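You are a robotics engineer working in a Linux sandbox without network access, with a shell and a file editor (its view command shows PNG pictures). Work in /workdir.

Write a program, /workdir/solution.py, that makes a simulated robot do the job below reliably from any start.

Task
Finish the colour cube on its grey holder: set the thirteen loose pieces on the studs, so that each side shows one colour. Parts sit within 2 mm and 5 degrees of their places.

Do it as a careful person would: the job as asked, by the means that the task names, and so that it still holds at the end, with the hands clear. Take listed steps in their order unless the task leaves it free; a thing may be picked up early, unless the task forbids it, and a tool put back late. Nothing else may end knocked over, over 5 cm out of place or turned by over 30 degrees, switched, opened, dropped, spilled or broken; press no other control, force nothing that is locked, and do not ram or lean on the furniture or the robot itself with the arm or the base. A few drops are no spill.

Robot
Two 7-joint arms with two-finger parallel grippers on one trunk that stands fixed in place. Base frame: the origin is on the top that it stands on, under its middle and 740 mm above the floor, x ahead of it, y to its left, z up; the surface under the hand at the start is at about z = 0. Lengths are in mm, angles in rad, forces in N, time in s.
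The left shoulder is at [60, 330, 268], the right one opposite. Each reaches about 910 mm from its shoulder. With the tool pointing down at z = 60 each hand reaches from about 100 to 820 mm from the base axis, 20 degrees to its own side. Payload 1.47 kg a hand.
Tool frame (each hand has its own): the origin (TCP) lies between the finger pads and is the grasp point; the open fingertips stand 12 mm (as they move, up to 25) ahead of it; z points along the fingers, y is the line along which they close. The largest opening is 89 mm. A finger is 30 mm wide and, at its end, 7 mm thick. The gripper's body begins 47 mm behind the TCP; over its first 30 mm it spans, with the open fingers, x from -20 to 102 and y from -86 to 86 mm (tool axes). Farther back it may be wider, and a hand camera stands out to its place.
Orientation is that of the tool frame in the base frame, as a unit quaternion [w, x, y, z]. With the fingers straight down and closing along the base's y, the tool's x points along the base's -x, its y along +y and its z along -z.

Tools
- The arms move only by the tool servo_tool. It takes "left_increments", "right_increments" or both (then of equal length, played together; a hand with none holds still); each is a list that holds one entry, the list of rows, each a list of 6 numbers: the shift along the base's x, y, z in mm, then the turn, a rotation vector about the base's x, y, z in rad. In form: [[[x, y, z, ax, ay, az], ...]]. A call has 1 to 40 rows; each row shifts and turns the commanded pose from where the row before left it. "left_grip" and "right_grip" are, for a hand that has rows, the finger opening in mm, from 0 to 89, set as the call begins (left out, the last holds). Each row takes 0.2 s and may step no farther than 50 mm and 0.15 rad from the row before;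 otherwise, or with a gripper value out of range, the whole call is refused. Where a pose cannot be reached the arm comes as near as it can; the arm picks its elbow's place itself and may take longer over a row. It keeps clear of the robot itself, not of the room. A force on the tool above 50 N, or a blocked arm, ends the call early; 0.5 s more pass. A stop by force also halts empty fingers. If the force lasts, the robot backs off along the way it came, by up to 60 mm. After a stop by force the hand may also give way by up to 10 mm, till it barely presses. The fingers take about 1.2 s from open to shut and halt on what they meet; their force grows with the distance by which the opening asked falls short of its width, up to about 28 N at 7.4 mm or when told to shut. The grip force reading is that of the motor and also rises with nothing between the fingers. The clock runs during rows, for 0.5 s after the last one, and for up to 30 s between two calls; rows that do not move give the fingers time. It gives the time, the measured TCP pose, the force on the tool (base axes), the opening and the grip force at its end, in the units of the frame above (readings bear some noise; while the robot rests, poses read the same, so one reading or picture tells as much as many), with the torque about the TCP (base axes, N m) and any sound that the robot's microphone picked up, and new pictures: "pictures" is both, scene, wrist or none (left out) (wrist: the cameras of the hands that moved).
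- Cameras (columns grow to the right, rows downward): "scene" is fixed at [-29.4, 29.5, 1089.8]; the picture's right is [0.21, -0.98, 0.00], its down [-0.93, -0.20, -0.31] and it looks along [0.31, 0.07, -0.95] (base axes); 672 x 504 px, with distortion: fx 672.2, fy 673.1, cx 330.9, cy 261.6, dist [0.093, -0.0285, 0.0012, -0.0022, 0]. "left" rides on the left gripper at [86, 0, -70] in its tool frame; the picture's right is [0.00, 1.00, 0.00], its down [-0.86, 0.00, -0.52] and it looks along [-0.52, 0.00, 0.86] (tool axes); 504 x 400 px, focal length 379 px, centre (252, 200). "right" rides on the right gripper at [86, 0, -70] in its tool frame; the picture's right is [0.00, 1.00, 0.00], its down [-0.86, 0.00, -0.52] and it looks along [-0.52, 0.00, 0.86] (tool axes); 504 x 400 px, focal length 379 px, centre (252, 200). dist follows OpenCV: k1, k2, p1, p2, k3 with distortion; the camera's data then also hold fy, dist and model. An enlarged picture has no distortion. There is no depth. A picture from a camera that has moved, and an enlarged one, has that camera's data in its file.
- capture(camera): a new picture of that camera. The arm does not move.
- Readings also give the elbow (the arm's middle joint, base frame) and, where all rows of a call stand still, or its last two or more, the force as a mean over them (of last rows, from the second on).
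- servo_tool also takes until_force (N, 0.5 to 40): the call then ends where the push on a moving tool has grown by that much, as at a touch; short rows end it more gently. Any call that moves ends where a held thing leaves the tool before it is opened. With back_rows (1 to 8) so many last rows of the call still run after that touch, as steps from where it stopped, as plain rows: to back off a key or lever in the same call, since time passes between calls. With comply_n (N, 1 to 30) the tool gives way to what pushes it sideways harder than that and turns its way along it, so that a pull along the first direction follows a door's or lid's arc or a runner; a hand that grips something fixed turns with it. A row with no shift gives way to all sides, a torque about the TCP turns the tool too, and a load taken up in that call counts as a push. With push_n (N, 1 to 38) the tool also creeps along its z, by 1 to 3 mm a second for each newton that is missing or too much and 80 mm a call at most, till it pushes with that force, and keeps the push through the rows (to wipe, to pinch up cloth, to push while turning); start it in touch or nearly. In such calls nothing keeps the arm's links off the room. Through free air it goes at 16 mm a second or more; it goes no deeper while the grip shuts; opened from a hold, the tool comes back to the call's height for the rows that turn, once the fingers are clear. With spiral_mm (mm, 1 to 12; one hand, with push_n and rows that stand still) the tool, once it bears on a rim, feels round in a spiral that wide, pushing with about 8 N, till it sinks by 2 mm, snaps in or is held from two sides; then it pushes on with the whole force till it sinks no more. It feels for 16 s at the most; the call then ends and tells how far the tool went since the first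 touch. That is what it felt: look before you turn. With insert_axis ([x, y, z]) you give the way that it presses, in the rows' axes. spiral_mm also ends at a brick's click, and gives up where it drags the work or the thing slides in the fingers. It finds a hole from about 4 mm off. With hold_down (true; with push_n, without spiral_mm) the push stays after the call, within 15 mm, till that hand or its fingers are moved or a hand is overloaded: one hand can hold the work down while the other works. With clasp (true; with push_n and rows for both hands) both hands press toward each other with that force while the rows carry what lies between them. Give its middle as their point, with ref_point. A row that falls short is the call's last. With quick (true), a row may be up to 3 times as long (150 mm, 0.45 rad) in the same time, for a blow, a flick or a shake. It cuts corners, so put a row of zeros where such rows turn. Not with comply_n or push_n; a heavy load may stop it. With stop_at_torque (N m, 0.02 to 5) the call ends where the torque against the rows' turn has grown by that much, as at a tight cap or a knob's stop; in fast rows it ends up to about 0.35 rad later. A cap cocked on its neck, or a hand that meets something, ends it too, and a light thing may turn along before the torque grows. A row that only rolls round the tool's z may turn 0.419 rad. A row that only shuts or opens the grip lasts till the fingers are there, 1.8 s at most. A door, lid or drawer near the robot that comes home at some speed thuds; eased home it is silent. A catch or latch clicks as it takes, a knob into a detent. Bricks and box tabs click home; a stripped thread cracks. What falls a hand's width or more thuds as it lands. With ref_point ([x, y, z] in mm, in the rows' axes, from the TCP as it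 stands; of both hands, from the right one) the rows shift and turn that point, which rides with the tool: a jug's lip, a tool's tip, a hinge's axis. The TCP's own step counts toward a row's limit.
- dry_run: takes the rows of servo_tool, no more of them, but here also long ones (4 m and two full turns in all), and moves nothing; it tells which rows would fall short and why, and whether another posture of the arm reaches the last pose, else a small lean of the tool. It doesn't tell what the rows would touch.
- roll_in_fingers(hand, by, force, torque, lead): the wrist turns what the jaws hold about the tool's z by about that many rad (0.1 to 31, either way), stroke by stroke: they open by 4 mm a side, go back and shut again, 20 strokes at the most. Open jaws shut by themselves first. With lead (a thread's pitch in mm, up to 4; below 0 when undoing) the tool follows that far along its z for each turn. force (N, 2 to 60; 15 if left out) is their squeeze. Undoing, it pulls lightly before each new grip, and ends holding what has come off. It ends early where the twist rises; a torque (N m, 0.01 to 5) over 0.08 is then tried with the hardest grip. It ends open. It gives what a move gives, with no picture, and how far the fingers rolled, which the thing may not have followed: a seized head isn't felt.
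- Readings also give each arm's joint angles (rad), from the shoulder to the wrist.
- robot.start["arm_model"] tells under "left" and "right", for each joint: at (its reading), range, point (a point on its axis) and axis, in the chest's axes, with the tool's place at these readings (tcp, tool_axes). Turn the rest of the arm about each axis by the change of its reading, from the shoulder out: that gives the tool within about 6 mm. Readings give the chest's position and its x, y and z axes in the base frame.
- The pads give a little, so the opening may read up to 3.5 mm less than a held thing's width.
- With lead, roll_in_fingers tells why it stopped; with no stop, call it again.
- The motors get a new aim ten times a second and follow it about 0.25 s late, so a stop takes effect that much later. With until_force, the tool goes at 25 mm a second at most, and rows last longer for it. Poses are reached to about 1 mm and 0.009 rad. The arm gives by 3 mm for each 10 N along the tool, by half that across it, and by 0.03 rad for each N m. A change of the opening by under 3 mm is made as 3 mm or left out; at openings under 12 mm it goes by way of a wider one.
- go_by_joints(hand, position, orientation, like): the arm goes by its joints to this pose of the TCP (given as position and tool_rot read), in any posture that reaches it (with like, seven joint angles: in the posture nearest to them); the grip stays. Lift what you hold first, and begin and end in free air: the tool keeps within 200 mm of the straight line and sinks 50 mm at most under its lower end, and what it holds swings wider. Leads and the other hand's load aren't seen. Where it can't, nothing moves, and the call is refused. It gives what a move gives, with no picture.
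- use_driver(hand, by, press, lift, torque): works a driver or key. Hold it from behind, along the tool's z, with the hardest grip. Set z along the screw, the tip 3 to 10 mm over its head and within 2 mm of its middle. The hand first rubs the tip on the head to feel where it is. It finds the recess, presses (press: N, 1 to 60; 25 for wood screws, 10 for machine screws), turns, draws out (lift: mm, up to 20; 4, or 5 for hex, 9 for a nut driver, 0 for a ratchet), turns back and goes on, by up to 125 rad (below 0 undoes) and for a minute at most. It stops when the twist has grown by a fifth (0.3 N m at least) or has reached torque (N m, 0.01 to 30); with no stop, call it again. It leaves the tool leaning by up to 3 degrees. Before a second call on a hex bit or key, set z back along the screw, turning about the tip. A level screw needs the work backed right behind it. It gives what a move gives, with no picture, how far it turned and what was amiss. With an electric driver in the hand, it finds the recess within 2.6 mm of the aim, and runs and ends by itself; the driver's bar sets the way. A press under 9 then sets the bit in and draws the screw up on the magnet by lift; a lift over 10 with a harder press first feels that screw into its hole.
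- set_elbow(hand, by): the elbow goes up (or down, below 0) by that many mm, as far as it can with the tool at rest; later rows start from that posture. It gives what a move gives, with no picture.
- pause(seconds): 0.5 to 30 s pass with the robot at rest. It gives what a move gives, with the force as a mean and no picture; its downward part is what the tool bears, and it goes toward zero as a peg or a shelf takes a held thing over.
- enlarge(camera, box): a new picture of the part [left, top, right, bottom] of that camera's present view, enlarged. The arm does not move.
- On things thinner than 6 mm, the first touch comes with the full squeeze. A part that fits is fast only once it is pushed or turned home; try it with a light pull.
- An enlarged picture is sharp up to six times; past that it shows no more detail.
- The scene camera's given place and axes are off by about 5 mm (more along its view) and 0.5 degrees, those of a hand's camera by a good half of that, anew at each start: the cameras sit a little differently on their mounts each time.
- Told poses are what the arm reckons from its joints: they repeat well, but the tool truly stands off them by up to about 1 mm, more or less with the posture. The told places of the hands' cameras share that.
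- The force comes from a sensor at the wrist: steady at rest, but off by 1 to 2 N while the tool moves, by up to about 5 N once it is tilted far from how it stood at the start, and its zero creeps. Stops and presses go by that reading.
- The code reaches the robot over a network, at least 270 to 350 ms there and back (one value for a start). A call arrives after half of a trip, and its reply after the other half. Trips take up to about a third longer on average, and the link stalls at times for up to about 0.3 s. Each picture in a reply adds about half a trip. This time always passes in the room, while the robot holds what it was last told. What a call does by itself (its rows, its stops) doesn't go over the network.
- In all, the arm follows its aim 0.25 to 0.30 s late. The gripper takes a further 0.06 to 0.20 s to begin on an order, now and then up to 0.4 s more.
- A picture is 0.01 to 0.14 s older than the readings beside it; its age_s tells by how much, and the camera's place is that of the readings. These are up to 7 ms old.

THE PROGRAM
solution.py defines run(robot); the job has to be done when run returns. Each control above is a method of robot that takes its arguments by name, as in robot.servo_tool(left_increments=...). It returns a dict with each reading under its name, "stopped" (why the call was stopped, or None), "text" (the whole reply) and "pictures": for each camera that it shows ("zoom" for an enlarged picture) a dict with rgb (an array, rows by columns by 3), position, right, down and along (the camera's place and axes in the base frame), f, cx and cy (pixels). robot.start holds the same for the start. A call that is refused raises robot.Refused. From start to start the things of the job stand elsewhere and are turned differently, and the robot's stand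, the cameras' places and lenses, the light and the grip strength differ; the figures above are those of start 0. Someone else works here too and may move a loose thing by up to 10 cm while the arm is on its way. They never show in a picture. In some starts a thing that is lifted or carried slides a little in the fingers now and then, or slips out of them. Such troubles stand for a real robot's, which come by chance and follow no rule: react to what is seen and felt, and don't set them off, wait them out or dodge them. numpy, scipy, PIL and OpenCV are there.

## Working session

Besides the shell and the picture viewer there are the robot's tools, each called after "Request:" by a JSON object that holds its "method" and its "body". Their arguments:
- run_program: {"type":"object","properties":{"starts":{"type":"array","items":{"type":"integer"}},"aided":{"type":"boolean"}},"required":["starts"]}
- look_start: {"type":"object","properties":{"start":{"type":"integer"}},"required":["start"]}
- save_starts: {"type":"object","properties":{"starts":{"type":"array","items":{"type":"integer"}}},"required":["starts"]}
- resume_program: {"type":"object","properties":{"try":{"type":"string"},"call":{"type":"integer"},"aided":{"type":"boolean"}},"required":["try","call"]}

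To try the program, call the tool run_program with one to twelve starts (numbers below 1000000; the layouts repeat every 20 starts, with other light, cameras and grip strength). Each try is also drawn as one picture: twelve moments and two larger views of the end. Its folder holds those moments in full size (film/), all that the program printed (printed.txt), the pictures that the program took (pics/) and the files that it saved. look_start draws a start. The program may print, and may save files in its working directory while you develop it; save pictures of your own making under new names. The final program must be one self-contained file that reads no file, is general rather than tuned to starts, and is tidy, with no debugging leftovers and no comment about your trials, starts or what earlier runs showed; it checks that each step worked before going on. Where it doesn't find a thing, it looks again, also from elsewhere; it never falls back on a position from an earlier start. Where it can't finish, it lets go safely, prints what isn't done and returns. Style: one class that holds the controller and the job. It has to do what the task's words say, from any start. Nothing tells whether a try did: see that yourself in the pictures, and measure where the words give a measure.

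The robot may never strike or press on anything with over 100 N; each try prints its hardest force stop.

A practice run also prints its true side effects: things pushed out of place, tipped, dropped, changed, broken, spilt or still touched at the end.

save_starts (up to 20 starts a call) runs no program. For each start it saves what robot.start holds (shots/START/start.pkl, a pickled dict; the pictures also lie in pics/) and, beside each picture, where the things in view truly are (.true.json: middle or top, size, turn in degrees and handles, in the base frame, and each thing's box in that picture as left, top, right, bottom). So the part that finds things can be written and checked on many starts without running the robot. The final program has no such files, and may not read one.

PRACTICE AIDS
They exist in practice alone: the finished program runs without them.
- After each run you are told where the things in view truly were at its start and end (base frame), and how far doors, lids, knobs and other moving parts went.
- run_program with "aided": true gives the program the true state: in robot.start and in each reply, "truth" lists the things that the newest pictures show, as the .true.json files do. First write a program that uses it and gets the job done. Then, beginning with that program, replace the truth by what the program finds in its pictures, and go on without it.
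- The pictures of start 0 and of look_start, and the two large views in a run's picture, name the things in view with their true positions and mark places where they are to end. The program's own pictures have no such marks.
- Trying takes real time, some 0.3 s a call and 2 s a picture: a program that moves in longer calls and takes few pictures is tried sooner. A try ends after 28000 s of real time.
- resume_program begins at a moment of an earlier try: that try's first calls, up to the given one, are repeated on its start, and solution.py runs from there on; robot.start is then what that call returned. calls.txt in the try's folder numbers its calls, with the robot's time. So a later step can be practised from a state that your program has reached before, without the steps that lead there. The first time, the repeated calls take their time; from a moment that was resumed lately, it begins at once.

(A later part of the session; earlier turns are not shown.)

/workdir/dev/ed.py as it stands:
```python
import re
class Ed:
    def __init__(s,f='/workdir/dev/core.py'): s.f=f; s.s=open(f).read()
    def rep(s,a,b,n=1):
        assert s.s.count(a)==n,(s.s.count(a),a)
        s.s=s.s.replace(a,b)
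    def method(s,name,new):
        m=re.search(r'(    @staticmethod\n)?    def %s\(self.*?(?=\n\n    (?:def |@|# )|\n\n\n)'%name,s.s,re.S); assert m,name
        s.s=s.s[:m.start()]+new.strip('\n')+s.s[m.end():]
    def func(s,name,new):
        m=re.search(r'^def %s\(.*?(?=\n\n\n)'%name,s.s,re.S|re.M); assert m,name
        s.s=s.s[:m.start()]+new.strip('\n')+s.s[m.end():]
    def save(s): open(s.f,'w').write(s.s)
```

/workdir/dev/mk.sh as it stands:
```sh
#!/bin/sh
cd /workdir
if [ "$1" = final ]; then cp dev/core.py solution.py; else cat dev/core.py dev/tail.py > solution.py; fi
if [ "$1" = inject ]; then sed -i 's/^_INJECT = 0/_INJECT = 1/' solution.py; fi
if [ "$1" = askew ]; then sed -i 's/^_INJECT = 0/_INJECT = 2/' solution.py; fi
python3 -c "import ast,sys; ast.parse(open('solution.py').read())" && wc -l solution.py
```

Request:
{"method": "run_program", "body": {"starts": [380,381,382,383,384,386,389,392,393,396,398,399], "aided": true}}

```text
start 380: the program ran to its end; ended at 718 s after 391 calls; force stops 0; side effects: none; picture: runs/029_start380/film.png
truly, at the start (base frame, mm): studded piece middle [311.0, -48.0, 17.0], turned -98.0 degrees; studded piece middle [191.0, 179.0, 17.0], turned -126.0 degrees; studded piece middle [395.0, -47.0, 17.0], turned -90.0 degrees; studded piece middle [199.0, 258.0, 17.0], turned -97.0 degrees; plain piece middle [158.0, -17.0, 12.0], turned 147.0 degrees; edge piece middle [314.0, 409.0, 12.0], turned 108.0 degrees; edge piece middle [367.0, 215.0, 12.0], turned -174.0 degrees; edge piece middle [445.0, 94.0, 12.0], turned 74.0 degrees; edge piece middle [279.0, 484.0, 12.0], turned 1.0 degrees; corner piece middle [333.0, -193.0, 12.0], turned -88.0 degrees; corner piece middle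 [206.0, 37.0, 12.0], turned 26.0 degrees; corner piece middle [523.0, -196.0, 12.0], turned -1.0 degrees; corner piece middle [463.0, -14.0, 12.0], turned 169.0 degrees; tennis ball middle [513.0, 383.0, 33.0], turned 62.0 degrees; cube leaflet middle [633.0, 90.0, 133.0], turned -90.0 degrees
truly, at the end (base frame, mm): studded piece middle [364.0, 115.0, 59.0], turned -90.0 degrees; studded piece middle [364.0, 65.0, 59.0], turned -90.0 degrees; studded piece middle [314.0, 65.0, 59.0], turned -90.0 degrees; studded piece middle [314.0, 115.0, 59.0], turned -90.0 degrees; plain piece middle [339.0, 90.0, 80.0], turned -90.0 degrees; edge piece middle [364.0, 90.0, 80.0], turned -90.0 degrees; edge piece middle [314.0, 90.0, 80.0], turned -90.0 degrees; edge piece middle [339.0, 115.0, 80.0], turned -90.0 degrees; edge piece middle [339.0, 65.0, 80.0], turned -90.0 degrees; corner piece middle [364.0, 115.0, 80.0], turned -90.0 degrees; corner piece middle [364.0, 65.0, 80.0], turned -90.0 degrees; corner piece middle [314.0, 65.0, 80.0], turned -90.0 degrees; corner piece middle [314.0, 115.0, 80.0], turned -90.0 degrees; tennis ball middle [513.0, 383.0, 33.0], turned 62.0 degrees; fan motor middle [419.0, -490.0, 11.0], turned -90.0 degrees; fan shell middle [297.0, -510.0, 11.0], turned -87.0 degrees
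The cube is finished.
[391 718] END open [] pics 115 real 752

start 381: the program ran to its end; ended at 779 s after 448 calls; force stops 0; side effects: none; picture: runs/029_start381/film.png
truly, at the start (base frame, mm): studded piece middle [340.0, 265.0, 17.0], turned 178.0 degrees; studded piece middle [330.0, -11.0, 17.0], turned 61.0 degrees; studded piece middle [249.0, 88.0, 17.0], turned -123.0 degrees; plain piece middle [202.0, -199.0, 12.0], turned 145.0 degrees; edge piece middle [252.0, -36.0, 12.0], turned 75.0 degrees; edge piece middle [428.0, 18.0, 12.0], turned -134.0 degrees; edge piece middle [346.0, -466.0, 12.0], turned -174.0 degrees; edge piece middle [476.0, -132.0, 12.0], turned 59.0 degrees; corner piece middle [349.0, -259.0, 12.0], turned -40.0 degrees; corner piece middle [306.0, 136.0, 12.0], turned 169.0 degrees; corner piece middle [282.0, -180.0, 12.0], turned 5.0 degrees; corner piece middle [191.0, -291.0, 12.0], turned -159.0 degrees; cube leaflet middle [633.0, -110.0, 133.0], turned -90.0 degrees; tennis ball middle [532.0, 159.0, 33.0], turned 108.0 degrees
truly, at the end (base frame, mm): studded piece middle [364.0, -85.0, 59.0], turned -90.0 degrees; studded piece middle [364.0, -135.0, 59.0], turned -91.0 degrees; studded piece middle [314.0, -135.0, 59.0], turned -90.0 degrees; studded piece middle [314.0, -85.0, 59.0], turned -89.0 degrees; plain piece middle [339.0, -110.0, 80.0], turned 90.0 degrees; edge piece middle [364.0, -110.0, 80.0], turned -90.0 degrees; edge piece middle [314.0, -110.0, 80.0], turned -90.0 degrees; edge piece middle [339.0, -85.0, 80.0], turned -90.0 degrees; edge piece middle [339.0, -135.0, 80.0], turned -91.0 degrees; corner piece middle [364.0, -85.0, 80.0], turned -91.0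 degrees; corner piece middle [364.0, -135.0, 80.0], turned -91.0 degrees; corner piece middle [314.0, -135.0, 80.0], turned -90.0 degrees; corner piece middle [314.0, -85.0, 80.0], turned -89.0 degrees; tennis ball middle [532.0, 159.0, 33.0], turned 108.0 degrees; cube leaflet middle [633.0, -110.0, 133.0], turned -90.0 degrees
The cube is finished.
[448 779] END open [] pics 127 real 841

start 382: the program ran to its end; ended at 731 s after 407 calls; force stops 0; side effects: none; picture: runs/029_start382/film.png
truly, at the start (base frame, mm): studded piece middle [270.0, 166.0, 17.0], turned 25.0 degrees; studded piece middle [260.0, -233.0, 17.0], turned -124.0 degrees; studded piece middle [303.0, -115.0, 17.0], turned 92.0 degrees; studded piece middle [201.0, 267.0, 17.0], turned 14.0 degrees; plain piece middle [269.0, -160.0, 12.0], turned 6.0 degrees; edge piece middle [424.0, 19.0, 12.0], turned -84.0 degrees; edge piece middle [345.0, 189.0, 12.0], turned 27.0 degrees; edge piece middle [129.0, -90.0, 12.0], turned -94.0 degrees; edge piece middle [419.0, 209.0, 12.0], turned -166.0 degrees; corner piece middle [404.0, 109.0, 12.0], turned -10.0 degrees; corner piece middle [246.0, 382.0, 12.0], turned -35.0 degrees; corner piece middle [128.0, 135.0, 12.0], turned -88.0 degrees; corner piece middle [54.0, 135.0, 12.0], turned 64.0 degrees; cube leaflet middle [583.0, 40.0, 133.0], turned -90.0 degrees; tennis ball middle [444.0, 365.0, 33.0], turned 98.0 degrees
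truly, at the end (base frame, mm): studded piece middle [314.0, 65.0, 59.0], turned -90.0 degrees; studded piece middle [314.0, 15.0, 59.0], turned -90.0 degrees; studded piece middle [264.0, 15.0, 59.0], turned -90.0 degrees; studded piece middle [264.0, 65.0, 59.0], turned -90.0 degrees; plain piece middle [289.0, 40.0, 80.0], turned 179.0 degrees; edge piece middle [314.0, 40.0, 80.0], turned -90.0 degrees; edge piece middle [264.0, 40.0, 80.0], turned -90.0 degrees; edge piece middle [289.0, 65.0, 80.0], turned -90.0 degrees; edge piece middle [289.0, 15.0, 80.0], turned -90.0 degrees; corner piece middle [314.0, 65.0, 80.0], turned -90.0 degrees; corner piece middle [314.0, 15.0, 80.0], turned -90.0 degrees; corner piece middle [264.0, 15.0, 80.0], turned -91.0 degrees; corner piece middle [264.0, 65.0, 80.0], turned -89.0 degrees; tennis ball middle [444.0, 365.0, 33.0], turned 98.0 degrees; fan motor middle [369.0, -540.0, 11.0], turned -90.0 degrees; fan shell middle [247.0, -560.0, 11.0], turned -87.0 degrees
The cube is finished.
[407 731] END open [] pics 116 real 743

start 383: the program ran to its end; ended at 844 s after 455 calls; force stops 0; side effects: none; picture: runs/029_start383/film.png
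truly, at the start (base frame, mm): studded piece middle [191.0, 96.0, 17.0], turned 31.0 degrees; studded piece middle [238.0, -135.0, 17.0], turned 40.0 degrees; studded piece middle [188.0, -252.0, 17.0], turned -40.0 degrees; studded piece middle [307.0, 243.0, 17.0], turned 140.0 degrees; plain piece middle [384.0, -109.0, 12.0], turned -79.0 degrees; edge piece middle [457.0, -7.0, 12.0], turned 103.0 degrees; edge piece middle [244.0, -59.0, 12.0], turned 50.0 degrees; edge piece middle [386.0, -178.0, 12.0], turned -126.0 degrees; edge piece middle [256.0, 95.0, 12.0], turned -24.0 degrees; corner piece middle [352.0, -296.0, 12.0], turned -107.0 degrees; corner piece middle [413.0, 143.0, 12.0], turned 48.0 degrees; corner piece middle [435.0, -203.0, 12.0], turned -58.0 degrees; corner piece middle [411.0, -26.0, 12.0], turned 21.0 degrees; tennis ball middle [489.0, 322.0, 33.0], turned 77.0 degrees; cube leaflet middle [617.0, -69.0, 133.0], turned -94.0 degrees
truly, at the end (base frame, mm): studded piece middle [364.0, 15.0, 59.0], turned -89.0 degrees; studded piece middle [364.0, -35.0, 59.0], turned -90.0 degrees; studded piece middle [314.0, -35.0, 59.0], turned -90.0 degrees; studded piece middle [314.0, 15.0, 59.0], turned -90.0 degrees; plain piece middle [339.0, -10.0, 80.0], turned 91.0 degrees; edge piece middle [364.0, -10.0, 80.0], turned -89.0 degrees; edge piece middle [314.0, -10.0, 80.0], turned -90.0 degrees; edge piece middle [339.0, 15.0, 80.0], turned -90.0 degrees; edge piece middle [339.0, -35.0, 80.0], turned -90.0 degrees; corner piece middle [364.0, 15.0, 80.0], turned -89.0 degrees; corner piece middle [364.0, -35.0, 80.0], turned -90.0 degrees; corner piece middle [314.0, -35.0, 80.0], turned -90.0 degrees; corner piece middle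 [314.0, 15.0, 80.0], turned -90.0 degrees; tennis ball middle [489.0, 322.0, 33.0], turned 77.0 degrees; fan motor middle [419.0, -590.0, 11.0], turned -90.0 degrees
The cube is finished.
[216 399] pick ((0, 0, 2), 'right', 1, None) [ 384.9 -108.8   42.2] False [ 0.  0. 30.] 0
[400 731] pick ((-1, 1, 2), 'right', 3, (0, 0)) [413.9 -26.5  34.1] False [-4.  0. 22.] -0.3
[455 844] END open [] pics 137 real 895

start 384: the program ran to its end; ended at 735 s after 425 calls; force stops 0; side effects: none; picture: runs/029_start384/film.png
truly, at the start (base frame, mm): studded piece middle [219.0, -68.0, 17.0], turned 119.0 degrees; studded piece middle [269.0, -411.0, 17.0], turned -87.0 degrees; studded piece middle [342.0, -162.0, 17.0], turned -32.0 degrees; plain piece middle [432.0, 32.0, 12.0], turned 123.0 degrees; edge piece middle [384.0, 115.0, 12.0], turned 79.0 degrees; edge piece middle [412.0, -336.0, 12.0], turned 75.0 degrees; edge piece middle [336.0, -209.0, 12.0], turned -78.0 degrees; edge piece middle [411.0, -154.0, 12.0], turned 168.0 degrees; corner piece middle [338.0, 60.0, 12.0], turned -120.0 degrees; corner piece middle [454.0, 282.0, 12.0], turned -115.0 degrees; corner piece middle [286.0, -232.0, 12.0], turned 20.0 degrees; cube leaflet middle [588.0, -99.0, 133.0], turned -89.0 degrees; tennis ball middle [558.0, 258.0, 33.0], turned 70.0 degrees; fan motor middle [419.0, -640.0, 11.0], turned -90.0 degrees; fan shell middle [297.0, -660.0, 11.0], turned -87.0 degrees
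truly, at the end (base frame, mm): studded piece middle [364.0, -35.0, 59.0], turned -91.0 degrees; studded piece middle [364.0, -85.0, 59.0], turned -90.0 degrees; studded piece middle [314.0, -85.0, 59.0], turned -90.0 degrees; studded piece middle [314.0, -35.0, 59.0], turned -90.0 degrees; plain piece middle [339.0, -60.0, 80.0], turned -89.0 degrees; edge piece middle [364.0, -60.0, 80.0], turned -90.0 degrees; edge piece middle [314.0, -60.0, 80.0], turned -90.0 degrees; edge piece middle [339.0, -35.0, 80.0], turned -90.0 degrees; edge piece middle [339.0, -85.0, 80.0], turned -90.0 degrees; corner piece middle [364.0, -34.0, 80.0], turned -91.0 degrees; corner piece middle [364.0, -85.0, 80.0], turned -89.0 degrees; corner piece middle [314.0, -85.0, 80.0], turned -91.0 degrees; corner piece middle [314.0, -35.0, 80.0], turned -89.0 degrees; tennis ball middle [558.0, 258.0, 33.0], turned 70.0 degrees; cube leaflet middle [588.0, -99.0, 133.0], turned -89.0 degrees
The cube is finished.
[108 184] pick ((1, 1, 1), 'right', 1, None) [219.9 -67.   42.4] False [ 0.  0. 30.] 0
[425 734] END open [] pics 128 real 769

start 386: the program ran to its end; ended at 706 s after 399 calls; force stops 0; side effects: none; picture: runs/029_start386/film.png
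truly, at the start (base frame, mm): studded piece middle [483.0, 397.0, 17.0], turned -161.0 degrees; studded piece middle [392.0, -275.0, 17.0], turned 106.0 degrees; studded piece middle [488.0, -84.0, 17.0], turned 50.0 degrees; studded piece middle [446.0, 222.0, 17.0], turned 179.0 degrees; plain piece middle [391.0, -124.0, 12.0], turned 161.0 degrees; edge piece middle [393.0, 221.0, 12.0], turned 25.0 degrees; edge piece middle [343.0, -53.0, 12.0], turned -90.0 degrees; edge piece middle [312.0, 226.0, 12.0], turned -84.0 degrees; edge piece middle [403.0, 284.0, 12.0], turned -50.0 degrees; corner piece middle [391.0, -13.0, 12.0], turned 49.0 degrees; corner piece middle [489.0, 322.0, 12.0], turned -50.0 degrees; corner piece middle [255.0, -145.0, 12.0], turned 109.0 degrees; corner piece middle [325.0, -104.0, 12.0], turned -132.0 degrees; tennis ball middle [575.0, 383.0, 33.0], turned 102.0 degrees; cube leaflet middle [633.0, 90.0, 133.0], turned -90.0 degrees
truly, at the end (base frame, mm): studded piece middle [364.0, 115.0, 59.0], turned -92.0 degrees; studded piece middle [364.0, 65.0, 59.0], turned -90.0 degrees; studded piece middle [314.0, 65.0, 59.0], turned -91.0 degrees; studded piece middle [314.0, 115.0, 59.0], turned -90.0 degrees; plain piece middle [339.0, 90.0, 80.0], turned -90.0 degrees; edge piece middle [364.0, 90.0, 80.0], turned -90.0 degrees; edge piece middle [314.0, 90.0, 80.0], turned -90.0 degrees; edge piece middle [339.0, 115.0, 80.0], turned -90.0 degrees; edge piece middle [339.0, 65.0, 80.0], turned -90.0 degrees; corner piece middle [364.0, 115.0, 80.0], turned -91.0 degrees; corner piece middle [364.0, 65.0, 80.0], turned -90.0 degrees; corner piece middle [314.0, 65.0, 80.0], turned -91.0 degrees; corner piece middle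 [314.0, 115.0, 80.0], turned -90.0 degrees; fan motor middle [419.0, -490.0, 11.0], turned -90.0 degrees; tennis ball middle [575.0, 383.0, 33.0], turned 102.0 degrees; fan shell middle [297.0, -510.0, 11.0], turned -87.0 degrees
The cube is finished.
[399 706] END open [] pics 126 real 728

start 389: the program ran to its end; ended at 841 s after 455 calls; force stops 0; side effects: none; picture: runs/029_start389/film.png
truly, at the start (base frame, mm): studded piece middle [359.0, 45.0, 17.0], turned 36.0 degrees; studded piece middle [194.0, -336.0, 17.0], turned -58.0 degrees; studded piece middle [417.0, -154.0, 17.0], turned 158.0 degrees; plain piece middle [364.0, -299.0, 12.0], turned 111.0 degrees; edge piece middle [431.0, 23.0, 12.0], turned 62.0 degrees; edge piece middle [302.0, -292.0, 12.0], turned 149.0 degrees; corner piece middle [388.0, -98.0, 12.0], turned -140.0 degrees; corner piece middle [78.0, -68.0, 12.0], turned -56.0 degrees; corner piece middle [188.0, -242.0, 12.0], turned 47.0 degrees; corner piece middle [329.0, -209.0, 12.0], turned -124.0 degrees; tennis ball middle [514.0, 151.0, 33.0], turned 118.0 degrees; cube leaflet middle [583.0, -155.0, 133.0], turned -91.0 degrees; fan motor middle [369.0, -690.0, 11.0], turned -90.0 degrees
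truly, at the end (base frame, mm): studded piece middle [314.0, -85.0, 59.0], turned -91.0 degrees; studded piece middle [314.0, -135.0, 59.0], turned -90.0 degrees; studded piece middle [264.0, -135.0, 59.0], turned -90.0 degrees; studded piece middle [264.0, -85.0, 59.0], turned -89.0 degrees; plain piece middle [289.0, -110.0, 80.0], turned -90.0 degrees; edge piece middle [314.0, -110.0, 80.0], turned -90.0 degrees; edge piece middle [264.0, -110.0, 80.0], turned -90.0 degrees; edge piece middle [289.0, -85.0, 80.0], turned -90.0 degrees; edge piece middle [289.0, -135.0, 80.0], turned -90.0 degrees; corner piece middle [314.0, -85.0, 80.0], turned -91.0 degrees; corner piece middle [314.0, -135.0, 80.0], turned -90.0 degrees; corner piece middle [264.0, -135.0, 80.0], turned -90.0 degrees; corner piece middle [264.0, -85.0, 80.0], turned -89.0 degrees; cube leaflet middle [583.0, -155.0, 133.0], turned -91.0 degrees; tennis ball middle [514.0, 151.0, 33.0], turned 118.0 degrees
The cube is finished.
[338 627] pick ((1, 1, 2), 'right', 1, None) [388.7 -94.9  42.3] False [ 0.  0. 30.] 0
[455 841] END open [] pics 132 real 878

start 392: the program ran to its end; ended at 832 s after 468 calls; force stops 0; side effects: none; picture: runs/029_start392/film.png
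truly, at the start (base frame, mm): studded piece middle [446.0, 245.0, 17.0], turned -67.0 degrees; studded piece middle [398.0, -131.0, 17.0], turned -7.0 degrees; studded piece middle [453.0, 20.0, 17.0], turned 174.0 degrees; studded piece middle [472.0, 85.0, 17.0], turned -109.0 degrees; plain piece middle [211.0, -233.0, 12.0], turned 128.0 degrees; edge piece middle [278.0, 88.0, 12.0], turned 105.0 degrees; edge piece middle [483.0, -332.0, 12.0], turned -13.0 degrees; edge piece middle [349.0, -189.0, 12.0], turned -163.0 degrees; edge piece middle [110.0, -25.0, 12.0], turned -113.0 degrees; corner piece middle [456.0, -139.0, 12.0], turned -48.0 degrees; corner piece middle [247.0, -4.0, 12.0], turned 130.0 degrees; corner piece middle [359.0, 121.0, 12.0], turned 81.0 degrees; corner piece middle [425.0, 165.0, 12.0], turned 149.0 degrees; tennis ball middle [559.0, 300.0, 33.0], turned 67.0 degrees; cube leaflet middle [633.0, 4.0, 133.0], turned -91.0 degrees
truly, at the end (base frame, mm): studded piece middle [364.0, -35.0, 59.0], turned -89.0 degrees; studded piece middle [314.0, -35.0, 59.0], turned -90.0 degrees; studded piece middle [314.0, 15.0, 59.0], turned -91.0 degrees; plain piece middle [339.0, -10.0, 80.0], turned -90.0 degrees; edge piece middle [364.0, -10.0, 80.0], turned -90.0 degrees; edge piece middle [314.0, -10.0, 80.0], turned -90.0 degrees; edge piece middle [339.0, 15.0, 80.0], turned -90.0 degrees; edge piece middle [339.0, -35.0, 80.0], turned -90.0 degrees; corner piece middle [364.0, 15.0, 80.0], turned -90.0 degrees; corner piece middle [364.0, -35.0, 80.0], turned -89.0 degrees; corner piece middle [314.0, -35.0, 80.0], turned -90.0 degrees; corner piece middle [314.0, 15.0, 80.0], turned -91.0 degrees; tennis ball middle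 [559.0, 300.0, 33.0], turned 67.0 degrees; fan motor middle [419.0, -590.0, 11.0], turned -90.0 degrees
The cube is finished.
[200 351] pick ((-1, 1, 1), 'right', 2, None) [469.8  86.4  41.9] False [ 0.  0. 30.] 0
[468 832] END open [] pics 154 real 884

start 393: the program ran to its end; ended at 719 s after 436 calls; force stops 0; side effects: none; picture: runs/029_start393/film.png
truly, at the start (base frame, mm): studded piece middle [451.0, 269.0, 17.0], turned -118.0 degrees; studded piece middle [226.0, 52.0, 17.0], turned 9.0 degrees; studded piece middle [212.0, -203.0, 17.0], turned 155.0 degrees; studded piece middle [417.0, 52.0, 17.0], turned 143.0 degrees; plain piece middle [452.0, -97.0, 12.0], turned -161.0 degrees; edge piece middle [427.0, 114.0, 12.0], turned 172.0 degrees; edge piece middle [477.0, 2.0, 12.0], turned -10.0 degrees; edge piece middle [146.0, -215.0, 12.0], turned 166.0 degrees; edge piece middle [373.0, -232.0, 12.0], turned 17.0 degrees; corner piece middle [389.0, -393.0, 12.0], turned -101.0 degrees; corner piece middle [176.0, 145.0, 12.0], turned -169.0 degrees; corner piece middle [271.0, -164.0, 12.0], turned -10.0 degrees; corner piece middle [347.0, 80.0, 12.0], turned 16.0 degrees; tennis ball middle [583.0, 214.0, 33.0], turned 99.0 degrees; cube leaflet middle [633.0, -60.0, 133.0], turned -90.0 degrees
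truly, at the end (base frame, mm): studded piece middle [364.0, -35.0, 59.0], turned -90.0 degrees; studded piece middle [364.0, -85.0, 59.0], turned -90.0 degrees; studded piece middle [314.0, -85.0, 59.0], turned -90.0 degrees; studded piece middle [314.0, -35.0, 59.0], turned -90.0 degrees; plain piece middle [339.0, -60.0, 80.0], turned 0.0 degrees; edge piece middle [364.0, -60.0, 80.0], turned -89.0 degrees; edge piece middle [314.0, -60.0, 80.0], turned -90.0 degrees; edge piece middle [339.0, -35.0, 80.0], turned -90.0 degrees; edge piece middle [339.0, -85.0, 80.0], turned -90.0 degrees; corner piece middle [364.0, -35.0, 80.0], turned -89.0 degrees; corner piece middle [364.0, -84.0, 80.0], turned -90.0 degrees; corner piece middle [314.0, -85.0, 80.0], turned -90.0 degrees; corner piece middle [314.0, -35.0, 80.0], turned -90.0 degrees; tennis ball middle [583.0, 214.0, 33.0], turned 99.0 degrees
The cube is finished.
[107 175] pick ((1, 1, 1), 'left', 0, None) [451.6 269.2  42.3] False [ 0.  0. 30.] 0
[436 719] END open [] pics 127 real 765

start 396: the program ran to its end; ended at 959 s after 528 calls; force stops 0; side effects: none; picture: runs/029_start396/film.png
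truly, at the start (base frame, mm): studded piece middle [268.0, 138.0, 17.0], turned 115.0 degrees; studded piece middle [214.0, 141.0, 17.0], turned 134.0 degrees; studded piece middle [393.0, -330.0, 17.0], turned -46.0 degrees; studded piece middle [405.0, 190.0, 17.0], turned 110.0 degrees; plain piece middle [355.0, -210.0, 12.0], turned -1.0 degrees; edge piece middle [369.0, 86.0, 12.0], turned -118.0 degrees; edge piece middle [165.0, -284.0, 12.0], turned -148.0 degrees; edge piece middle [424.0, -242.0, 12.0], turned -58.0 degrees; edge piece middle [269.0, -121.0, 12.0], turned -91.0 degrees; corner piece middle [230.0, 53.0, 12.0], turned -173.0 degrees; corner piece middle [479.0, 109.0, 12.0], turned 105.0 degrees; corner piece middle [463.0, -53.0, 12.0], turned -20.0 degrees; cube leaflet middle [625.0, 22.0, 133.0], turned -92.0 degrees; tennis ball middle [557.0, 316.0, 33.0], turned 98.0 degrees
truly, at the end (base frame, mm): studded piece middle [364.0, 15.0, 59.0], turned -90.0 degrees; studded piece middle [364.0, -35.0, 59.0], turned -90.0 degrees; studded piece middle [314.0, -35.0, 59.0], turned -91.0 degrees; studded piece middle [314.0, 15.0, 59.0], turned -90.0 degrees; plain piece middle [339.0, -10.0, 80.0], turned 180.0 degrees; edge piece middle [364.0, -10.0, 80.0], turned -90.0 degrees; edge piece middle [314.0, -10.0, 80.0], turned -90.0 degrees; edge piece middle [339.0, 15.0, 80.0], turned -90.0 degrees; edge piece middle [339.0, -35.0, 80.0], turned -90.0 degrees; corner piece middle [364.0, 15.0, 80.0], turned -90.0 degrees; corner piece middle [364.0, -35.0, 80.0], turned -90.0 degrees; corner piece middle [314.0, -35.0, 80.0], turned -91.0 degrees; corner piece middle [314.0, 16.0, 80.0], turned -90.0 degrees; tennis ball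 middle [557.0, 316.0, 33.0], turned 98.0 degrees; fan motor middle [419.0, -590.0, 11.0], turned -90.0 degrees
The cube is finished.
[203 377] STOP ['move', 'travel', 'place'] [345.8, -73.6, 136.2] stopped in row 19 (right hand): the held thing left the tool; the comm
[281 511] STOP ['move', 'travel', 'place'] [322.0, -129.2, 85.2] stopped in row 6 (right hand): the held thing left the tool; the comma
[302 550] pick ((-1, 0, 2), 'left', 4, (0, 1.08)) [ 303.3 -186.    34.4] True [-4.  0. 22.] 0
[361 661] STOP ['move', 'travel', 'place'] [325.7, -57.3, 154.6] stopped in row 8 (right hand): the held thing left the tool; the comma
[379 693] pick ((0, -1, 2), 'right', 4, (0, 1.08)) [ 318.8 -126.1   34.3] True [-4.  0. 22.] 0
[528 959] END open [] pics 149 real 964

start 398: the program ran to its end; ended at 758 s after 440 calls; force stops 0; side effects: none; picture: runs/029_start398/film.png
truly, at the start (base frame, mm): studded piece middle [475.0, -53.0, 17.0], turned -55.0 degrees; studded piece middle [498.0, -279.0, 17.0], turned 179.0 degrees; studded piece middle [368.0, -217.0, 17.0], turned -121.0 degrees; plain piece middle [243.0, 21.0, 12.0], turned 98.0 degrees; edge piece middle [367.0, 96.0, 12.0], turned 52.0 degrees; edge piece middle [174.0, -263.0, 12.0], turned -51.0 degrees; edge piece middle [243.0, -116.0, 12.0], turned 180.0 degrees; corner piece middle [433.0, -168.0, 12.0], turned -22.0 degrees; corner piece middle [446.0, -117.0, 12.0], turned -60.0 degrees; corner piece middle [361.0, 269.0, 12.0], turned 31.0 degrees; tennis ball middle [565.0, 249.0, 33.0], turned 123.0 degrees; cube leaflet middle [633.0, -60.0, 133.0], turned -90.0 degrees
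truly, at the end (base frame, mm): studded piece middle [364.0, -35.0, 59.0], turned -90.0 degrees; studded piece middle [364.0, -85.0, 59.0], turned -90.0 degrees; studded piece middle [314.0, -85.0, 59.0], turned -90.0 degrees; studded piece middle [314.0, -35.0, 59.0], turned -90.0 degrees; plain piece middle [339.0, -60.0, 80.0], turned -90.0 degrees; edge piece middle [364.0, -60.0, 80.0], turned -90.0 degrees; edge piece middle [314.0, -60.0, 80.0], turned -90.0 degrees; edge piece middle [339.0, -35.0, 80.0], turned -90.0 degrees; edge piece middle [339.0, -85.0, 80.0], turned -90.0 degrees; corner piece middle [364.0, -35.0, 80.0], turned -91.0 degrees; corner piece middle [364.0, -85.0, 80.0], turned -90.0 degrees; corner piece middle [314.0, -85.0, 80.0], turned -90.0 degrees; corner piece middle [314.0, -35.0, 80.0], turned -89.0 degrees; tennis ball middle [565.0, 249.0, 33.0], turned 123.0 degrees
The cube is finished.
[137 230] pick ((1, -1, 1), 'right', 0, (0, 0)) [ 496.4 -283.1   34.1] False [-4.  0. 22.] -0.3
[440 758] END open [] pics 126 real 760

start 399: the program ran to its end; ended at 788 s after 464 calls; force stops 0; side effects: none; picture: runs/029_start399/film.png
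truly, at the start (base frame, mm): studded piece middle [236.0, 316.0, 17.0], turned -177.0 degrees; studded piece middle [328.0, -321.0, 17.0], turned -76.0 degrees; studded piece middle [371.0, -69.0, 17.0], turned 7.0 degrees; studded piece middle [212.0, -17.0, 17.0], turned 167.0 degrees; plain piece middle [146.0, -95.0, 12.0], turned 41.0 degrees; edge piece middle [302.0, 204.0, 12.0], turned -102.0 degrees; edge piece middle [101.0, -175.0, 12.0], turned 31.0 degrees; edge piece middle [382.0, -335.0, 12.0], turned 120.0 degrees; edge piece middle [149.0, 297.0, 12.0], turned -3.0 degrees; corner piece middle [329.0, -178.0, 12.0], turned -22.0 degrees; corner piece middle [329.0, 161.0, 12.0], turned -84.0 degrees; corner piece middle [456.0, -226.0, 12.0], turned 141.0 degrees; corner piece middle [198.0, 123.0, 12.0], turned -166.0 degrees; tennis ball middle [443.0, 331.0, 33.0], turned 75.0 degrees; cube leaflet middle [583.0, 40.0, 133.0], turned -90.0 degrees
truly, at the end (base frame, mm): studded piece middle [314.0, 65.0, 59.0], turned -90.0 degrees; studded piece middle [314.0, 15.0, 59.0], turned -90.0 degrees; studded piece middle [264.0, 15.0, 59.0], turned -90.0 degrees; studded piece middle [264.0, 65.0, 59.0], turned -90.0 degrees; plain piece middle [289.0, 40.0, 80.0], turned -180.0 degrees; edge piece middle [314.0, 40.0, 80.0], turned -90.0 degrees; edge piece middle [264.0, 40.0, 80.0], turned -90.0 degrees; edge piece middle [289.0, 65.0, 80.0], turned -91.0 degrees; edge piece middle [289.0, 15.0, 80.0], turned -90.0 degrees; corner piece middle [314.0, 65.0, 80.0], turned -90.0 degrees; corner piece middle [314.0, 15.0, 80.0], turned -90.0 degrees; corner piece middle [263.0, 15.0, 80.0], turned -90.0 degrees; corner piece middle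 [264.0, 65.0, 80.0], turned -88.0 degrees; tennis ball middle [443.0, 331.0, 33.0], turned 75.0 degrees; fan motor middle [369.0, -540.0, 11.0], turned -90.0 degrees; fan shell middle [247.0, -560.0, 11.0], turned -87.0 degrees
The cube is finished.
[157 273] pick ((-1, 1, 1), 'right', 1, None) [211.2 -16.7  42.1] False [ 0.  0. 30.] 0
[464 788] END open [] pics 124 real 818
```

```bash
cd /workdir; for d in runs/029_*; do echo "$d warn=$(grep -cE 'passed its limit|leant|blocked|EXC' $d/trace.txt) refused=$(grep -c REFUSED $d/trace.txt) moved=$(grep -E '\] pick' $d/trace.txt | grep -v 'None) ' | wc -l) setdown=$(grep -c '\] set_down' $d/trace.txt) pickNone=$(grep -E '\] pick.* None \[' $d/trace.txt | wc -l)"; done; grep -hE 'passed its limit|leant|blocked|EXC|REFUSED' runs/029_*/trace.txt | cut -c1-250 | head -20; cat runs/029_start380/printed.txt | tail -5
```

```text
runs/029_start380 warn=0 refused=2 moved=0 setdown=0 pickNone=1
runs/029_start381 warn=0 refused=2 moved=4 setdown=4 pickNone=6
runs/029_start382 warn=0 refused=2 moved=1 setdown=1 pickNone=2
runs/029_start383 warn=0 refused=0 moved=3 setdown=2 pickNone=2
runs/029_start384 warn=0 refused=0 moved=1 setdown=1 pickNone=2
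runs/029_start386 warn=0 refused=0 moved=0 setdown=0 pickNone=0
runs/029_start389 warn=0 refused=0 moved=3 setdown=3 pickNone=9
runs/029_start392 warn=0 refused=0 moved=0 setdown=0 pickNone=2
runs/029_start393 warn=0 refused=8 moved=1 setdown=1 pickNone=4
runs/029_start396 warn=0 refused=6 moved=4 setdown=4 pickNone=6
runs/029_start398 warn=0 refused=4 moved=3 setdown=2 pickNone=3
runs/029_start399 warn=0 refused=18 moved=10 setdown=2 pickNone=13
[166 302] REFUSED go_by_joints ['swing', 'travel', 'pick'] it found no way there; nothing moved
[167 302] REFUSED go_by_joints ['swing', 'travel', 'pick'] it found no way there; nothing moved
[35 79] REFUSED go_by_joints ['swing', 'travel', 'calibrate'] it found no way there; nothing moved
[36 79] REFUSED go_by_joints ['swing', 'travel', 'calibrate'] it found no way there; nothing moved
[165 290] REFUSED go_by_joints ['swing', 'travel', 'pick'] it found no way there; nothing moved
[166 290] REFUSED go_by_joints ['swing', 'travel', 'pick'] it found no way there; nothing moved
[268 442] REFUSED go_by_joints ['swing', 'travel', 'pick'] it found no way there; nothing moved
[269 442] REFUSED go_by_joints ['swing', 'travel', 'pick'] it found no way there; nothing moved
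[271 442] REFUSED go_by_joints ['swing', 'travel', 'pick'] it found no way there; nothing moved
[272 442] REFUSED go_by_joints ['swing', 'travel', 'pick'] it found no way there; nothing moved
[274 442] REFUSED go_by_joints ['swing', 'travel', 'pick'] it found no way there; nothing moved
[275 442] REFUSED go_by_joints ['swing', 'travel', 'pick'] it found no way there; nothing moved
[277 442] REFUSED go_by_joints ['swing', 'travel', 'pick'] it found no way there; nothing moved
[278 442] REFUSED go_by_joints ['swing', 'travel', 'pick'] it found no way there; nothing moved
[255 464] REFUSED go_by_joints ['swing', 'travel', 'pick'] it found no way there; nothing moved
[256 464] REFUSED go_by_joints ['swing', 'travel', 'pick'] it found no way there; nothing moved
[257 464] REFUSED go_by_joints ['swing', 'travel', 'pick'] it found no way there; nothing moved
[258 464] REFUSED go_by_joints ['swing', 'travel', 'pick'] it found no way there; nothing moved
[477 862] REFUSED go_by_joints ['swing', 'travel', 'pick'] it found no way there; nothing moved
[478 862] REFUSED go_by_joints ['swing', 'travel', 'pick'] it found no way there; nothing moved
The cube is finished.
[391 718] END open [] pics 115 real 752
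```

```bash
cd /workdir; for d in runs/029_*; do echo $d; grep -E '\] pick' $d/trace.txt | grep -v 'None) ' | cut -c1-150; done
```

```text
runs/029_start380
runs/029_start381
[162 266] pick ((-1, -1, 1), 'right', 2, (-0.55, -0.55)) [ 188.1 -425.9   37.1] True [ 0.  0. 29.] 0
[218 365] pick ((0, 0, 2), 'right', 2, (-0.35, -0.35)) [ 207.7 -190.8   39.4] True [ 0.  0. 29.] 0
[372 639] pick ((-1, -1, 2), 'right', 2, (0, 0)) [ 282.9 -183.6   34. ] True [-4.  0. 22.] 0
[407 704] pick ((-1, 1, 2), 'right', 1, (-0.55, -0.55)) [ 206.3 -286.2   36.9] True [ 0.  0. 29.] 0
runs/029_start382
[320 569] pick ((1, -1, 2), 'left', 3, (-0.55, -0.55)) [259.  372.8  36.6] True [ 0.  0. 29.] 0
runs/029_start383
[163 295] pick ((-1, -1, 1), 'right', 0, (-0.55, -0.55)) [ 198.2 -241.1   37. ] True [ 0.  0. 29.] 0
[400 731] pick ((-1, 1, 2), 'right', 3, (0, 0)) [413.9 -26.5  34.1] False [-4.  0. 22.] -0.3
[415 767] pick ((-1, 1, 2), 'left', 3, (0, 0)) [412.9 -25.9  34.2] True [-4.  0. 22.] -0.3
runs/029_start384
[170 295] pick ((-1, -1, 1), 'right', 1, (0.35, 0.35)) [ 269.1 -415.2   34.3] True [-4.  0. 22.] 0
runs/029_start386
runs/029_start389
[145 258] pick ((1, -1, 1), 'right', 3, (-0.55, -0.55)) [ 201.2 -349.3   36.8] True [ 0.  0. 29.] 0
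[201 367] pick ((-1, 1, 1), 'right', 1, (-0.55, -0.55)) [  91.2 -151.9   37.2] True [ 0.  0. 29.] 0
[392 722] pick ((-1, -1, 2), 'right', 2, (-0.55, -0.55)) [ 199.3 -253.4   36.8] True [ 0.  0. 29.] 0
runs/029_start392
runs/029_start393
[285 461] pick ((0, 1, 2), 'right', 2, (-0.55, -0.55)) [ 150.7 -202.1   36.8] True [ 0.  0. 29.] 0
runs/029_start396
[267 484] pick ((-1, 0, 2), 'right', 1, (-0.55, -0.55)) [ 177.3 -276.5   36.8] True [ 0.  0. 29.] 0
[302 550] pick ((-1, 0, 2), 'left', 4, (0, 1.08)) [ 303.3 -186.    34.4] True [-4.  0. 22.] 0
[379 693] pick ((0, -1, 2), 'right', 4, (0, 1.08)) [ 318.8 -126.1   34.3] True [-4.  0. 22.] 0
[488 881] pick ((-1, 1, 2), 'left', 3, (-0.55, -0.55)) [195.4 346.1  37. ] True [ 0.  0. 29.] 0
runs/029_start398
[137 230] pick ((1, -1, 1), 'right', 0, (0, 0)) [ 496.4 -283.1   34.1] False [-4.  0. 22.] -0.3
[143 241] pick ((1, -1, 1), 'right', 0, (-0.55, -0.55)) [ 497.3 -294.6   37.1] True [ 0.  0. 29.] 0
[271 461] pick ((-1, 0, 2), 'right', 0, (-0.55, -0.55)) [ 186.6 -253.4   37. ] True [ 0.  0. 29.] 0
runs/029_start399
[250 417] pick ((-1, 0, 2), 'right', 0, (-0.55, -0.55)) [  92.4 -162.8   36.8] None [ 0.  0. 29.] 0
[256 428] pick ((-1, 0, 2), 'right', 3, (-0.55, -0.55)) [ 113.1 -168.2   36.8] True [ 0.  0. 29.] 0
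[310 525] pick ((0, -1, 2), 'left', 3, (-0.55, -0.55)) [163.4 295.1  37. ] None [ 0.  0. 29.] 0
[312 529] pick ((0, -1, 2), 'left', 0, (0.7, 0.7)) [147.4 277.1  34.5] None [ 0.  0. 29.] 0
[313 534] pick ((0, -1, 2), 'left', 2, (-0.55, -0.55)) [147.5 280.7  37. ] None [ 0.  0. 29.] 0
[314 536] pick ((0, -1, 2), 'left', 3, (-0.35, -0.35)) [163.4 290.3  36.2] None [-7.  0. 28.] -0.3
[318 538] pick ((0, -1, 2), 'right', 3, (0, 0)) [152.2 295.6  34.3] None [-4.  0. 22.] 0
[320 538] pick ((0, -1, 2), 'right', 0, (0.7, 0.7)) [147.4 277.1  34.5] None [ 0.  0. 29.] 0
[323 538] pick ((0, -1, 2), 'right', 3, (-0.55, -0.55)) [163.4 295.1  37. ] None [ 0.  0. 29.] 0
[329 556] pick ((0, -1, 2), 'right', 3, (-0.35, -0.35)) [159.5 295.3  31.6] True [-4.  0. 22.] 0
```

```bash
cd /workdir; cp dev/core.py dev/core_v10.py; python3 - <<'E'
import sys; sys.path.insert(0,'dev')
from ed import Ed
e=Ed(); e.rep("+ 0.5 * rank + 3 * abs(skew))","+ 0.5 * rank + 6 * abs(skew))"); e.save()
E
sh dev/mk.sh askew
```

```text
1540 solution.py
```

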